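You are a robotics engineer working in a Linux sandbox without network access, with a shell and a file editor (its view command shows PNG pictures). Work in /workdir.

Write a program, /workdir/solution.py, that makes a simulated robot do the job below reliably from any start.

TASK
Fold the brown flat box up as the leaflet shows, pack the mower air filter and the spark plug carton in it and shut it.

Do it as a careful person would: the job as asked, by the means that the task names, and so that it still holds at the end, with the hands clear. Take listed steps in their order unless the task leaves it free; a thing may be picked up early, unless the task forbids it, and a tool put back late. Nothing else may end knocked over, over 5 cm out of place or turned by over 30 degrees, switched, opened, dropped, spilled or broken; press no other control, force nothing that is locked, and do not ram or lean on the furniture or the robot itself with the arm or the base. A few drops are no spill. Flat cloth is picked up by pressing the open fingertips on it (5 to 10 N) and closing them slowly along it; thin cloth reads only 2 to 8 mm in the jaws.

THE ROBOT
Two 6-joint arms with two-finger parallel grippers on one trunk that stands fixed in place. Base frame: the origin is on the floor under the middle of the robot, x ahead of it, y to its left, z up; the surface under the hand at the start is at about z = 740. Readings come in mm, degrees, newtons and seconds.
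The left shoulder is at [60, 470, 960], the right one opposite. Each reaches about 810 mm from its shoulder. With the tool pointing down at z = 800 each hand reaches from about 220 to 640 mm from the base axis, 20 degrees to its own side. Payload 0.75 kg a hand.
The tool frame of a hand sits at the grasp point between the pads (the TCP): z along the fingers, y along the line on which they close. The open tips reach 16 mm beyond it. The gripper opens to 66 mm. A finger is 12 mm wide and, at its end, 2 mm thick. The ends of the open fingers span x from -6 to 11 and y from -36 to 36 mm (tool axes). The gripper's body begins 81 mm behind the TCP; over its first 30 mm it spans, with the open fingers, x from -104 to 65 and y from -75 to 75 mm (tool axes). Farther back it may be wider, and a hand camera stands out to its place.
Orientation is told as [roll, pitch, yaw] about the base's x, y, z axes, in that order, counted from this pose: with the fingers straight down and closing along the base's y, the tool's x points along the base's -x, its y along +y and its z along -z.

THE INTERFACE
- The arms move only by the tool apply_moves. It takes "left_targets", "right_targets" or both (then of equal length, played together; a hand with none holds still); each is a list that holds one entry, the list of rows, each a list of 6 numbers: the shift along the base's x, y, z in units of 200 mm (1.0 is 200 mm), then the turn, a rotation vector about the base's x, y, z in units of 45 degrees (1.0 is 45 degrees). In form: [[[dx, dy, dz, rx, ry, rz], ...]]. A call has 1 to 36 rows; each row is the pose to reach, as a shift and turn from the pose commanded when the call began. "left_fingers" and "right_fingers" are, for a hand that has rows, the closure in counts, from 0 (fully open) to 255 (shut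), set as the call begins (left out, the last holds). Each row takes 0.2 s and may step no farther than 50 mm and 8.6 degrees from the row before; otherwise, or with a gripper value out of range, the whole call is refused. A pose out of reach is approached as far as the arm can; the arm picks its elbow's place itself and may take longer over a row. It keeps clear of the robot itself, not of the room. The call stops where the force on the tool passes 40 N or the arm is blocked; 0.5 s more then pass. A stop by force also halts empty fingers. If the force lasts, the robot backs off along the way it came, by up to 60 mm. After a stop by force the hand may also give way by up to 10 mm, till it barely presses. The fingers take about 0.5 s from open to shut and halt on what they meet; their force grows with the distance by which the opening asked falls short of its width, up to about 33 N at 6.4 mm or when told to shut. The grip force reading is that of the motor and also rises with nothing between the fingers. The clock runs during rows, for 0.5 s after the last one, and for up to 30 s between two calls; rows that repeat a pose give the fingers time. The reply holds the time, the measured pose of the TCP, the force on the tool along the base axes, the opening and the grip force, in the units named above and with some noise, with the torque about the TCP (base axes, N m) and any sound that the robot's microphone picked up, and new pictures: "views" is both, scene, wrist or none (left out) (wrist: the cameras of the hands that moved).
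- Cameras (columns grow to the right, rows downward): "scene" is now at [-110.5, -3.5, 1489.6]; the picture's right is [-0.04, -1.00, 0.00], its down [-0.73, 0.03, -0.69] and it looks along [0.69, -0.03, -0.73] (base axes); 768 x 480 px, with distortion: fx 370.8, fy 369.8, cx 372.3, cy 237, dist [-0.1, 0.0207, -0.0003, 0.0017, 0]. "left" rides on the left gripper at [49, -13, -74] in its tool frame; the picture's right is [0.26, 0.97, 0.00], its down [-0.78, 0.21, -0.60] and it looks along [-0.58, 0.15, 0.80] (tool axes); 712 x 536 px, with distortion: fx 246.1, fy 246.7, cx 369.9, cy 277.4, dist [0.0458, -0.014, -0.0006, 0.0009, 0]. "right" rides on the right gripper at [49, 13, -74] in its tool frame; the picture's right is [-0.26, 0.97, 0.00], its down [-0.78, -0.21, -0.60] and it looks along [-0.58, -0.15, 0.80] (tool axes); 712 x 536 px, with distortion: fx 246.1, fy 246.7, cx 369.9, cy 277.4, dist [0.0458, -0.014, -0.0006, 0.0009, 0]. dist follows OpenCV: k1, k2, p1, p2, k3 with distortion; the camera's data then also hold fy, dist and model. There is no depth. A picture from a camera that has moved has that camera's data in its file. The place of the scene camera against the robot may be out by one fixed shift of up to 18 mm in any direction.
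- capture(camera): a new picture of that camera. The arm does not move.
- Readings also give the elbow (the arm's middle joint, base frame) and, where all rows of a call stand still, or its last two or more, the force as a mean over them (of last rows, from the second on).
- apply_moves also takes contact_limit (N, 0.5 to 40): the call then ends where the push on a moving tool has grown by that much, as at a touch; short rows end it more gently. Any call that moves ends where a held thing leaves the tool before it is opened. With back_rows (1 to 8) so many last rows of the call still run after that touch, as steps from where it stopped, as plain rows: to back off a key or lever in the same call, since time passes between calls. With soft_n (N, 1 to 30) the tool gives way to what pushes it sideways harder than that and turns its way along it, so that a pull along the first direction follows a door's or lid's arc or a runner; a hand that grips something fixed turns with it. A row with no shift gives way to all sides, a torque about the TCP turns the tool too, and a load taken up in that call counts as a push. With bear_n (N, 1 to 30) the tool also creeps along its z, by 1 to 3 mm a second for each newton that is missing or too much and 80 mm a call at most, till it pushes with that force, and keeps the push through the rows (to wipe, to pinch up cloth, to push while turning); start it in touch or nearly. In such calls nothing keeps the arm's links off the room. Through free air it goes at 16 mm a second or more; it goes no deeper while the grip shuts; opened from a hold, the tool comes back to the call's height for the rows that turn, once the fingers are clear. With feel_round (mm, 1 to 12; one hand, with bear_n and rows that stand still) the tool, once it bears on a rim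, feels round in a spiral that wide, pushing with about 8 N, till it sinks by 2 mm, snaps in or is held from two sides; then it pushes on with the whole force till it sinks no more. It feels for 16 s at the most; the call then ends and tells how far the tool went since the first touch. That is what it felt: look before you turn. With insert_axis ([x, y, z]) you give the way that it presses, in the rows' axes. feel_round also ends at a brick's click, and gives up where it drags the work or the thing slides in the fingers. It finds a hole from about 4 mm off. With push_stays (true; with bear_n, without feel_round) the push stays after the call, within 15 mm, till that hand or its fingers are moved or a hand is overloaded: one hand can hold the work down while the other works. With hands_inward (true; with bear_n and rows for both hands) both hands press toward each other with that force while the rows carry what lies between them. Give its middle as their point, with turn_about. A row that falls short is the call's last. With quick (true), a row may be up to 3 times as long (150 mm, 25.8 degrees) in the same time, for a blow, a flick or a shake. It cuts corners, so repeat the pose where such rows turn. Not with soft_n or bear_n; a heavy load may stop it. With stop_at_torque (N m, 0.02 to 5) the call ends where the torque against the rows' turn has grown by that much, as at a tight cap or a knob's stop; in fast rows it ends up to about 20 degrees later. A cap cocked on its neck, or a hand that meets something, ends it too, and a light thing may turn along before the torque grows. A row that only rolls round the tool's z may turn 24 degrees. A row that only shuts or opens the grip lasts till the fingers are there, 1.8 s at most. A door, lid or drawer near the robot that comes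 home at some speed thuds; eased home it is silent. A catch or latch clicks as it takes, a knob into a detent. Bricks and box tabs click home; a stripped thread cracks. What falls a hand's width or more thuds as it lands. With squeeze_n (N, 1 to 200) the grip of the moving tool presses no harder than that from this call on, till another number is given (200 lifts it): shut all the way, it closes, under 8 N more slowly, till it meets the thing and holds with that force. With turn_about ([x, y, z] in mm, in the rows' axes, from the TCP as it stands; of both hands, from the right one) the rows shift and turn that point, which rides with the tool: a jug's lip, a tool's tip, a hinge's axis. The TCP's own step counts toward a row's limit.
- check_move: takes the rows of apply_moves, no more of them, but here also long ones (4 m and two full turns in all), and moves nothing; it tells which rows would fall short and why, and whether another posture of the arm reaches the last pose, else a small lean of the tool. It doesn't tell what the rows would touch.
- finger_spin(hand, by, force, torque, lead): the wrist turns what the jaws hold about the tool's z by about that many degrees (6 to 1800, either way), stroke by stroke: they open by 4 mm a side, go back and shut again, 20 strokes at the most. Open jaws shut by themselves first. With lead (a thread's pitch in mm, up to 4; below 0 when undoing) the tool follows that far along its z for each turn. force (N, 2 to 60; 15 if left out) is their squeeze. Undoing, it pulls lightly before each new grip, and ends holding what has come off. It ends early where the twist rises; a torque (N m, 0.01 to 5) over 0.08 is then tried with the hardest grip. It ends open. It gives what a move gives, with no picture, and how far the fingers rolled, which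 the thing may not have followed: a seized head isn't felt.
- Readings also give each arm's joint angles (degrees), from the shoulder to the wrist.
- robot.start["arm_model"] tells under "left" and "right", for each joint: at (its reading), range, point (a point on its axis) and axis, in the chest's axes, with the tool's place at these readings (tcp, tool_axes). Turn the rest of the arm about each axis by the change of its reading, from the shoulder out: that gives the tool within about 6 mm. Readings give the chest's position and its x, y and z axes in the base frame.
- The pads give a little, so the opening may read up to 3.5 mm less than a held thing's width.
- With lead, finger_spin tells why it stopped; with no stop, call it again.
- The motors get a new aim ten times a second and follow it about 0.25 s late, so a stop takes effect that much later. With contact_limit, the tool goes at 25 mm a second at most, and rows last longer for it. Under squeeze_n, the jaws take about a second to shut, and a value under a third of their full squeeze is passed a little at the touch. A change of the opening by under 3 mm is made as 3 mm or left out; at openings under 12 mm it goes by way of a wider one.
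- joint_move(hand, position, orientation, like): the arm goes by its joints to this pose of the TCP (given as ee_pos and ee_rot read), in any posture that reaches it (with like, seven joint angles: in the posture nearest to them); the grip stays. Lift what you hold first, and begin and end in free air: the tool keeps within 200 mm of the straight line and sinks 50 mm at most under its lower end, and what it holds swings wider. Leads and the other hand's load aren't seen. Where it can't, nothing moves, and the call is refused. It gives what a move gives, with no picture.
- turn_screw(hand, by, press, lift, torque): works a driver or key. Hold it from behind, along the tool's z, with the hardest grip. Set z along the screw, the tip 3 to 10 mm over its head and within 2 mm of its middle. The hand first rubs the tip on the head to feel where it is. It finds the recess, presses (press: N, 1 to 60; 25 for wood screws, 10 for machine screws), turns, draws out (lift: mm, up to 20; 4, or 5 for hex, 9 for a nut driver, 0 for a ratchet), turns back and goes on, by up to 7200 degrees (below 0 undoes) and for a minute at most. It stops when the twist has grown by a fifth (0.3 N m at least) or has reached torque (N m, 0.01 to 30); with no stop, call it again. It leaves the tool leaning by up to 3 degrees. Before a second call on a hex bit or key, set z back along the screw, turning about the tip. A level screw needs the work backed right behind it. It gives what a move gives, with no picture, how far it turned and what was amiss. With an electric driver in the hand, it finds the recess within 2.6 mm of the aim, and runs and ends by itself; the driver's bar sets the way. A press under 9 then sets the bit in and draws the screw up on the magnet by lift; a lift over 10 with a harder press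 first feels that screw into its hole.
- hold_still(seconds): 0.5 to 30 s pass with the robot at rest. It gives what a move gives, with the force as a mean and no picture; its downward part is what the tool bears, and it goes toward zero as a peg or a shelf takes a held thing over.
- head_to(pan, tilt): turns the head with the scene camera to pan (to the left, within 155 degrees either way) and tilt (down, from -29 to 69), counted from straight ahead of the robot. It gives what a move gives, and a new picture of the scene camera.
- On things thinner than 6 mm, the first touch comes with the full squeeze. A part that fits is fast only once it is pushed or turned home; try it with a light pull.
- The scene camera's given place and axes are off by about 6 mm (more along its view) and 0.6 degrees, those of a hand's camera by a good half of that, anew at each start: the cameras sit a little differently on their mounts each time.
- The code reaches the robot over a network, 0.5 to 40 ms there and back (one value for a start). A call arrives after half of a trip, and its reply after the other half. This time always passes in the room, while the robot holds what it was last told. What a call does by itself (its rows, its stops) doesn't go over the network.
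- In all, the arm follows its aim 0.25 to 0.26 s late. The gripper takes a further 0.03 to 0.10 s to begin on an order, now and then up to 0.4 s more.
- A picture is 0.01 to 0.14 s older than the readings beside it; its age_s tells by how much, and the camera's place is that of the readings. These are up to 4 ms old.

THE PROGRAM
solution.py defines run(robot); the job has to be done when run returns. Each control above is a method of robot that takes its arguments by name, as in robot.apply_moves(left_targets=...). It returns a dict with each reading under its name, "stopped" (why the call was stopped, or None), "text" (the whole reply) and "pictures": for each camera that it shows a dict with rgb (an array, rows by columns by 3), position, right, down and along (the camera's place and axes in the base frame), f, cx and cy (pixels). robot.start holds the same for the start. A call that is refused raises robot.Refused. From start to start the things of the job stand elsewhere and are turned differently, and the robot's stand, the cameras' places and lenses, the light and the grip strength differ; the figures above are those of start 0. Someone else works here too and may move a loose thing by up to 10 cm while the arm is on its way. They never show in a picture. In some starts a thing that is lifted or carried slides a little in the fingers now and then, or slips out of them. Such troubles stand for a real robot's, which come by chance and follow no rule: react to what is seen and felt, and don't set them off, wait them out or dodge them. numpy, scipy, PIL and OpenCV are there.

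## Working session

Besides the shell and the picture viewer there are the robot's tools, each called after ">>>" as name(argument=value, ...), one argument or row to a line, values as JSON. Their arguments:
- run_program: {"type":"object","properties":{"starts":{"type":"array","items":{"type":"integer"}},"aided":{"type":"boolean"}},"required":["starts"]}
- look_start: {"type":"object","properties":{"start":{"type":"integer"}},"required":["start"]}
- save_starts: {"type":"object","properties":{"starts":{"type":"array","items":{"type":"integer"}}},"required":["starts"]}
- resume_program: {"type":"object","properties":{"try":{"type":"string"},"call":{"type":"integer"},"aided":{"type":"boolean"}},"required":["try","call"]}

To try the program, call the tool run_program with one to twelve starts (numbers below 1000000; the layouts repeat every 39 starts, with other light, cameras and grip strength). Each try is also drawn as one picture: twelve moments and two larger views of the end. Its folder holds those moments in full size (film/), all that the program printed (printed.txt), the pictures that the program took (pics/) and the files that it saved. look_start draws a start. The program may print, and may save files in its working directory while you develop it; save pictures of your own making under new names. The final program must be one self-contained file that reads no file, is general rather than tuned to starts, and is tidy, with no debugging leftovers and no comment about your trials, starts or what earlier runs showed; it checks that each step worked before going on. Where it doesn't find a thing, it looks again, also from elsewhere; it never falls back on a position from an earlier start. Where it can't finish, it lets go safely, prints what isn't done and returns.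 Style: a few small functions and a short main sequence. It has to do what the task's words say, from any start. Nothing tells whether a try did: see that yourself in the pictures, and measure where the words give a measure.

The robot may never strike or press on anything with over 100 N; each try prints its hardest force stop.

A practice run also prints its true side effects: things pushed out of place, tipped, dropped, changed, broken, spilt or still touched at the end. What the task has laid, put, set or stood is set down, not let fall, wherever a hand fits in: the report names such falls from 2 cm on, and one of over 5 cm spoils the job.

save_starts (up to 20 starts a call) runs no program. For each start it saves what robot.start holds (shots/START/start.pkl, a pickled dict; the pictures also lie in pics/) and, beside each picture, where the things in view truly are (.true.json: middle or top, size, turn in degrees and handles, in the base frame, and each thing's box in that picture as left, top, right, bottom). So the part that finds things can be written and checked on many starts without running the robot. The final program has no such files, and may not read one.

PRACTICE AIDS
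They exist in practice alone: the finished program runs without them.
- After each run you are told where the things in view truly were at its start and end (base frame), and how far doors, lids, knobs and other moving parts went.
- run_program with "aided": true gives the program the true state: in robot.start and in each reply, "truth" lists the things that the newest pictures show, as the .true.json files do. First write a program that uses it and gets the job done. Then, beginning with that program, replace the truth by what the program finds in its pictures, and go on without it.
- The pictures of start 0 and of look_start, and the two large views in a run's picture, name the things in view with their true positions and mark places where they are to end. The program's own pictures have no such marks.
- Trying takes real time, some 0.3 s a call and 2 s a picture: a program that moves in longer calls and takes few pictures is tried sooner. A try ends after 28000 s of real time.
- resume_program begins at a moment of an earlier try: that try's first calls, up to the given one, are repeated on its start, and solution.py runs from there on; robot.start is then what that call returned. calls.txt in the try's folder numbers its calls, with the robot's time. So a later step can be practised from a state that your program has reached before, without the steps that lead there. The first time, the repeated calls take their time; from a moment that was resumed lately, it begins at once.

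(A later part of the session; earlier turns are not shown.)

```bash
cd /workdir; cut -c1-200 runs/039_start4/log.txt | head -50; echo; cut -c1-200 runs/054_start4/log.txt | head -80
```

```text
l tips [ 1.5 31.  49.5] z [  0.5 -40.7 -40.3] err [ 1.4  0.3 -1.3] P 0 F [ 4. -3. -5.] w 0.0 24.0 t 609.3
l tips [ 34.2 279.7 243.7] z [  0.1   0.3 -57.3] err [ 0.6  1.6 -0.3] P 0 F [-5.  1. -2.] w 0.0 23.5 t 614.9
r tips [  7.8 -82.4  41.8] [  7.9 -36.1  42.5] z [  0.4   0.8 -57.3] err [3.9 2.  3.7] P 12 F [ -4. -10.  12.] w 46.3 0.0 t 616.6
PEEK 0  616.6 [312.0, 132.0, 741.0] 1 t0 front=87.4 rim=91.9 inner=14.0 side+=91.6 front ear+=99.5 back ear+=88.9 side-=91.6 front ear-=100.4 back ear-=89.2
r tips [  7.7 -78.9  40.4] [  7.9 -37.5  41.1] z [  0.7   1.  -57.3] err [ 3.8  5.2 11.4] P 12 F [-0.  0. 15.] w 41.4 0.0 t 617.9
PEEK 1  617.9 [311.0, 130.0, 741.0] 1 t0 front=87.6 rim=90.1 inner=18.3 side+=91.6 front ear+=99.3 back ear+=88.9 side-=91.6 front ear-=99.8 back ear-=89.2
r tips [  7.8 -78.   39.3] [  7.9 -38.2  40.6] z [  1.1   1.9 -57.3] err [ 3.7  8.3 18.2] P 12 F [ 3.  8. 16.] w 39.8 11.2 t 619.2
PEEK 2  619.2 [312.0, 130.0, 741.0] 1 t0 front=87.7 rim=89.4 inner=20.1 side+=91.6 front ear+=98.9 back ear+=88.9 side-=91.6 front ear-=99.1 back ear-=89.2
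r tips [  8.2 -75.7  36.9] [  8.4 -42.3  38.4] z [  1.2   2.6 -57.2] err [ 4.2 10.4 20.7] P 12 F [ 4.  9. 15.] w 33.5 10.3 t 620.9
PEEK 3  620.9 [311.0, 132.0, 741.0] 1 t0 front=88.3 rim=83.6 inner=34.3 side+=91.6 front ear+=97.8 back ear+=88.9 side-=91.6 front ear-=97.9 back ear-=89.2
STATE f2 calls 10 clock 620.9
r tips [  8.7 -72.   31.2] [  8.7 -57.2  32. ] z [  1.5   3.1 -57.2] err [ 4.5 12.5 19.6] P 5 F [ 5. 14. 10.] w 14.8 29.7 t 622.2
   said []
PEEK 4  622.2 [311.0, 135.0, 742.0] 1 t0 front=88.7 rim=94.6 inner=65.4 side+=90.0 front ear+=89.5 back ear+=88.8 side-=90.0 front ear-=89.5 back ear-=89.2
r tips [  8.4 -73.8  31.1] [  8.5 -58.   30.2] z [  1.   -3.1 -57.2] err [ 4.4 11.3 18.7] P 5 F [ -5. -11.  13.] w 15.8 29.3 t 623.8
   said []
PEEK 5  623.8 [311.0, 134.0, 741.0] 1 t0 front=88.8 rim=94.7 inner=65.3 side+=89.9 front ear+=89.5 back ear+=88.8 side-=90.0 front ear-=89.5 back ear-=89.2
r tips [  8.9 -72.5  31.4] [  8.9 -61.8  33. ] z [  1.4   8.6 -56.6] err [ 4.7 10.1 20.1] P 5 F [ 4.  5. 11.] w 10.8 29.9 t 625.7
   said []
PEEK 6  625.7 [311.0, 134.0, 742.0] 1 t1 front=89.2 rim=72.8 inner=99.3 back=-1.1 side+=88.6 front ear+=89.5 back ear+=88.8 side-=88.6 front ear-=89.5 back ear-=89.2
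r tips [  8.8 -72.1  31.1] [  8.8 -60.9  30.5] z [  1.1  -3.1 -57.2] err [ 4.7 10.7 18.8] P 5 F [ -5. -12.  15.] w 11.2 30.3 t 627.6
   said []
PEEK 7  627.6 [311.0, 134.0, 741.0] 1 t0 front=90.5 rim=70.4 inner=101.9 side+=88.2 front ear+=91.2 back ear+=88.8 side-=88.2 front ear-=91.2 back ear-=89.2
r tips [  9.8 -73.   30.1] [  9.8 -64.7  31.3] z [  1.2   8.1 -56.7] err [ 5.6  8.5 18.6] P 5 F [ 2.  5. 11.] w 8.3 30.0 t 629.6
   said []
PEEK 8  629.6 [312.0, 136.0, 751.0] 1 t7 front=90.0 rim=69.1 inner=110.9 back=-1.4 side+=88.3 front ear+=89.6 back ear+=88.8 side-=88.3 front ear-=89.6 back ear-=89.2
r tips [  9.4 -70.6  30.2] [  9.4 -62.3  30.5] z [  1.3   2.6 -57.2] err [ 5.3 10.8 18.3] P 5 F [-3. -6. 12.] w 8.3 29.7 t 631.1
   said []
PEEK 9  631.1 [312.0, 137.0, 745.0] 1 t2 front=90.0 rim=70.2 inner=109.9 back=-1.4 side+=88.3 front ear+=89.6 back ear+=88.8 side-=88.3 front ear-=89.6 back ear-=89.2
r tips [  6.5 -96.3  17.3] [  6.6 -46.2  18.6] z [  0.7   1.4 -57.3] err [2.6 6.3 6. ] P 0 F [2. 2. 2.] w 50.2 0.4 t 632.3
PEEK 10  632.3 [312.0, 134.0, 742.0] 1 t0 front=87.6 rim=68.5 inner=83.7 side+=88.2 front ear+=89.4 back ear+=88.8 side-=88.2 front ear-=89.4 back ear-=89.2

r tips [  6.4 -79.1  83.8] z [  1.2  44.8 -35.7] err [ 2.3 -1.9  0.5] P 0 F [2. 0. 3.] w 0.0 23.5 t 1084.0 
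r tips [  3.9 -78.3  58.6] z [  0.1  43.9 -36.9] err [ 0.1 -0.8 -0.4] P 0 F [-2. -2.  2.] w 0.0 23.4 t 1086.5 
r tips [  3.  -77.8  53.6] z [ -0.1  43.9 -36.8] err [-0.8 -0.3  0.6] P 0 F [-5. -4.  4.] w 0.0 23.6 t 1087.8 
r tips [  2.8 -78.1  51.6] z [  0.1  43.9 -36.8] err [-1.1 -0.6 -1.4] P 22 F [ 3.  3. 16.] w 0.0 23.3 t 1089.5 
l tips [  2.8 288.7  71.4] [  2.8 292.9  67.2] z [ -0.1 -40.4 -40.6] err [-0.9  0.7 -1.1] P 0 F [ 0. -0.  2.] w 5.9 0.1 t 1092.4 
l tips [  3.9 234.1  71.1] z [ -0.  -40.6 -40.5] err [ 0.1 -1.   0.6] P 0 F [ 6.  1. -3.] w 0.0 6.1 t 1094.3 
l tips [  1.6  57.4 162.2] z [ -0.1 -40.2 -40.8] err [-2.2  1.3 -3.8] P 0 F [-6.  4. -0.] w 0.0 6.1 t 1098.7 
l tips [  1.8  -6.6 106.4] z [  0.  -40.3 -40.7] err [-2.   1.9 -1.9] P 0 F [-5.  6.  3.] w 0.0 6.0 t 1101.2 
PEEK 0  1101.2 [428.0, 69.0, 744.0] 0 t2 front=89.4 rim=88.8 inner=90.4 back=90.5 lid=57.7 flap=60.1 side+=89.1 back ear+=90.1 wing+=101.4 front ear-=89.6 back ear-=90.1 wing-=89.3
r tips [  1.9 -78.8  51. ] z [ -0.1  43.6 -37.1] err [-1.8 -1.2 -1.9] P 0 F [-4. -4.  3.] w 0.0 23.2 t 1102.9 
PEEK 1  1102.9 [428.0, 59.0, 742.0] 0 t0 lid=54.8 side-=89.1
r tips [   4.8 -163.8  140.2] z [  0.2  40.7 -40.3] err [1.  1.1 0.1] P 0 F [ 1.  2. -5.] w 0.0 22.9 t 1106.1 
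LOOK 2 right 30 (392, 0.12000367209283212) [428.2  53.6  -0.1] front=89 rim=81 inner=98 back=41 flap=60 side+=89 front ear+=90 back ear+=90 wing+=101 side-=89 front ear-=90 back ear-=90 wing-=89 | TRU
  cheat 40 [428.1  53.6  -0.1]
r tips [  4.4 -66.5 155.3] [  4.6 -37.2 184.9] z [  0.   40.6 -40.4] err [0.7 0.1 0.2] P 0 F [-6. -5. -0.] w 41.6 0.0 t 1109.6 
PEEK 3  1109.6 [428.0, 53.0, 742.0] 0 t0 lid=52.7
r tips [  5.3 -68.8 117. ] [  5.2 -39.8 146.5] z [  0.3  40.8 -40.2] err [1.4 2.1 4.4] P 0 F [-0. -0.  4.] w 41.4 0.1 t 1112.5 
PEEK 4  1112.5 [429.0, 54.0, 741.0] 0 t0 lid=61.1 flap=61.0
STATE m calls 19 clock 1112.5
l tips [ 4.2 97.7 32.8] z [ -0.1 -40.6 -40.4] err [ 0.4 -0.3 -1.2] P 0 F [ 3. -2. -4.] w 0.0 5.8 t 1117.1 
PEEK 5  1117.1 [429.0, 54.0, 741.0] 0 t0 lid=61.7
l tips [ 3.6 85.6 34.2] z [ -0.1 -40.7 -40.4] err [-0.1 -0.4  0.2] P 0 F [-6.  3.  2.] w 0.0 5.9 t 1118.7 
PEEK 6  1118.7 [429.0, 54.0, 741.0] 0 t0 
r tips [  5.5 -66.3 109.5] [  5.5 -37.  139. ] z [  0.3  40.6 -40.4] err [1.6 0.3 2.4] P 0 F [-5. -7.  2.] w 41.6 0.1 t 1120.0 
PEEK 7 63 80 extra [-1.3 -0.7 -1.9] yielded -0.5 1120.0 [429.0, 58.0, 741.0] 0 t0 lid=63.0 flap=70.4
r tips [  6.3 -64.9 101.8] [  6.3 -35.5 131.2] z [  0.6  40.5 -40.5] err [ 3.6 -1.7  2.8] P 0 F [-4. -7.  3.] w 41.6 0.6 t 1121.3 
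PEEK 8 64 95 extra [-3.1  1.1 -2.6] yielded -0.2 1121.3 [429.0, 58.0, 741.0] 0 t0 back=89.6 lid=65.8 flap=83.0
r tips [  2.7 -59.3  93.2] [  2.7 -29.7 122.8] z [  0.4  40.5 -40.5] err [ 1.9 -1.3  1.8] P 0 F [-5. -8.  2.] w 41.8 0.4 t 1122.7 
PEEK 9 66 108 extra [-2.2  1.9 -2. ] yielded 0.9 1122.7 [430.0, 55.0, 741.0] 0 t0 back=83.3 lid=65.2 flap=101.7
r tips [  2.9 -58.1  88.7] [  2.6 -28.7 118.4] z [  0.4  40.7 -40.3] err [1.  0.1 4.3] P 0 F [-4. -6.  3.] w 41.8 0.8 t 1124.0 
PEEK 10 69 110 extra [-1.2  0.9 -3.8] yielded 0.7 1124.0 [430.0, 55.0, 741.0] 0 t0 lid=66.3 flap=105.1
r tips [  4.7 -60.5  76.7] [  4.6 -31.  106.4] z [  0.4  40.7 -40.4] err [2.  1.1 4.2] P 0 F [ 0. -1.  4.] w 41.8 0.7 t 1125.5 
PEEK 11 73 110 extra [-1.8 -0.2 -4.1] yielded 0.6 1125.5 [430.0, 55.0, 741.0] 0 t0 back=84.6 lid=70.4 flap=106.3
r tips [  4.7 -64.   66.7] [  4.6 -34.6  96.4] z [  0.5  40.7 -40.3] err [2.5 0.  4.8] P 0 F [ 1. -2.  4.] w 41.8 0.9 t 1127.1 
PEEK 12 77 110 extra [-2.4  0.3 -4.6] yielded 0.4 1127.1 [430.0, 56.0, 741.0] 0 t0 back=85.3 lid=74.3 flap=103.9
r tips [  4.9 -66.5  57.9] [  4.8 -37.2  87.6] z [  0.4  40.8 -40.2] err [ 3.3 -0.8  4.2] P 0 F [ 1. -2.  4.] w 41.8 1.1 t 1128.4 
PEEK 13 80 106 extra [-3.1  0.8 -4.3] yielded 0.2 1128.4 [430.0, 56.0, 741.0] 0 t0 back=85.9 lid=77.8 flap=101.7
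STATE n calls 39 clock 1128.4
r tips [  4.6 -74.1  56.3] [  4.4 -38.3  77.4] z [  0.4  29.2 -49.3] err [0.6 2.1 4.6] P 0 F [-6. -6.  3.] w 41.6 0.5 t 1130.6 
PEEK 14  1130.6 [430.0, 56.0, 741.0] 0 t0 back=86.4 lid=81.7 flap=91.9
r tips [   3.7 -101.8   52.8] [  3.3 -39.4  74. ] z [  0.3  18.4 -54.3] err [-0.4  1.9  4.8] P 0 F [-6. -6.  2.] w 65.9 0.3 t 1132.5 
PEEK 15  1132.5 [430.0, 47.0, 741.0] 1 t0 lid=82.5
r tips [   0.4 -107.9   26.4] [  0.1 -45.3  46.3] z [ -0.4  17.3 -54.6] err [-3.4 -1.4 -4.8] P 10 F [1. 1. 8.] w 65.7 1.0 t 1134.2 
PEEK 16  1134.2 [426.0, 45.0, 741.0] 0 t0 back=87.6 lid=94.8 flap=84.9 side+=89.6 side-=89.6
l tips [  6.1 126.   84.6] z [  0.4 -40.6 -40.4] err [ 2.2 -0.   0.5] P 0 F [ 7. -2. -4.] w 0.0 5.5 t 1136.2 
r tips [   7.2 -204.   133.4] [   6.9 -141.9  154. ] z [  0.5  18.1 -54.4] err [3.  2.  2.5] P 0 F [ 6.  6. -1.] w 65.5 0.1 t 1140.5 
PEEK 17  1140.5 [426.0, 44.0, 742.0] 0 t0 
PEEK 18  1140.5 [426.0, 44.0, 742.0] 0 t0 
```

```bash
cd /workdir; python3 - <<'E'
import json,numpy as np
for s in range(39):
    T=json.load(open(f'shots/{s}/pics/000_scene.true.json'))['things']
    d={t['name']:t for t in T}
    def f(n):
        t=d.get(n)
        return f"{t['centre'][0]:.0f},{t['centre'][1]:.0f},{t['yaw']:.0f}" if t else '-'
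    others=[t['name'] for t in T if not t['name'].startswith('brown') and t['name'] not in('mower air filter','spark plug carton','leaflet')]
    print(s,'box',f('brown flat box'),'F',f('mower air filter'),'C',f('spark plug carton'),'L',f('leaflet'),others)
E
```

```text
0 box 329,146,19 F 343,-204,54 C 496,-172,-91 L - []
1 box 383,195,2 F 464,-156,149 C 269,-52,90 L - []
2 box 392,81,23 F 446,-226,77 C 325,-197,-41 L - []
3 box 431,70,29 F 643,-135,-83 C 343,-189,-89 L - []
4 box 303,89,20 F 387,-162,-9 C 323,-303,-81 L 635,157,-86 []
5 box 342,196,29 F 410,-107,-73 C 297,-127,-179 L 640,102,-94 []
6 box 339,129,35 F 542,-98,-34 C 369,-225,145 L 663,208,-92 []
7 box 391,110,2 F 510,-188,-15 C 377,-115,13 L - []
8 box 399,126,-10 F 492,-189,15 C 328,-219,-158 L - []
9 box 319,85,27 F 553,-159,-129 C 384,-216,173 L - []
10 box 430,237,14 F 404,-150,3 C 396,-37,-176 L - []
11 box 352,88,-5 F 343,-278,153 C 341,-179,36 L 610,28,-88 []
12 box 361,162,6 F 579,-130,106 C 475,-115,-133 L - []
13 box 418,196,9 F 435,-179,122 C 311,-158,27 L - []
14 box 354,114,-15 F 466,-150,58 C 301,-147,-177 L - []
15 box 408,246,16 F 333,-150,124 C 310,-24,-10 L - []
16 box 450,197,11 F 615,-124,-84 C 463,-118,29 L - []
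17 box 436,63,-1 F 310,-307,108 C 468,-246,68 L - []
18 box 360,61,-1 F 563,-129,94 C 367,-234,146 L - []
19 box 455,212,11 F 493,-66,143 C 347,-91,-104 L - []
20 box 346,64,17 F 467,-205,-112 C 294,-251,-153 L - []
21 box 462,165,-8 F 355,-94,161 C 502,-179,151 L - []
22 box 399,81,12 F 425,-201,-102 C 338,-306,-118 L - []
23 box 391,222,2 F 448,-196,41 C 306,-149,-179 L - []
24 box 422,206,17 F 500,-153,95 C 314,-35,-157 L - []
25 box 381,101,18 F 513,-179,126 C 344,-223,106 L - []
26 box 327,145,28 F 495,-190,-6 C 366,-116,158 L 651,261,-90 []
27 box 436,105,3 F 484,-247,-113 C 373,-165,48 L - []
28 box 420,160,4 F 460,-182,152 C 340,-144,-68 L - []
29 box 385,104,-33 F 467,-210,155 C 309,-168,-173 L - []
30 box 331,191,-19 F 515,-109,-141 C 350,-41,179 L 635,277,-93 []
31 box 261,80,10 F 444,-126,46 C 342,-314,-72 L 671,186,-101 ['hank of rope']
32 box 351,-9,22 F 505,-251,-115 C 294,-255,153 L - []
33 box 381,98,7 F 511,-191,162 C 367,-178,-71 L - []
34 box 285,38,-14 F 409,-241,-155 C 307,-240,80 L 624,62,-93 []
35 box 399,118,-10 F 489,-144,-6 C 402,-239,9 L - []
36 box 414,175,6 F 352,-60,-21 C 444,-81,-84 L - []
37 box 445,82,-4 F 323,-275,23 C 477,-244,70 L - []
38 box 349,74,15 F 522,-163,-54 C 376,-250,92 L - []
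```

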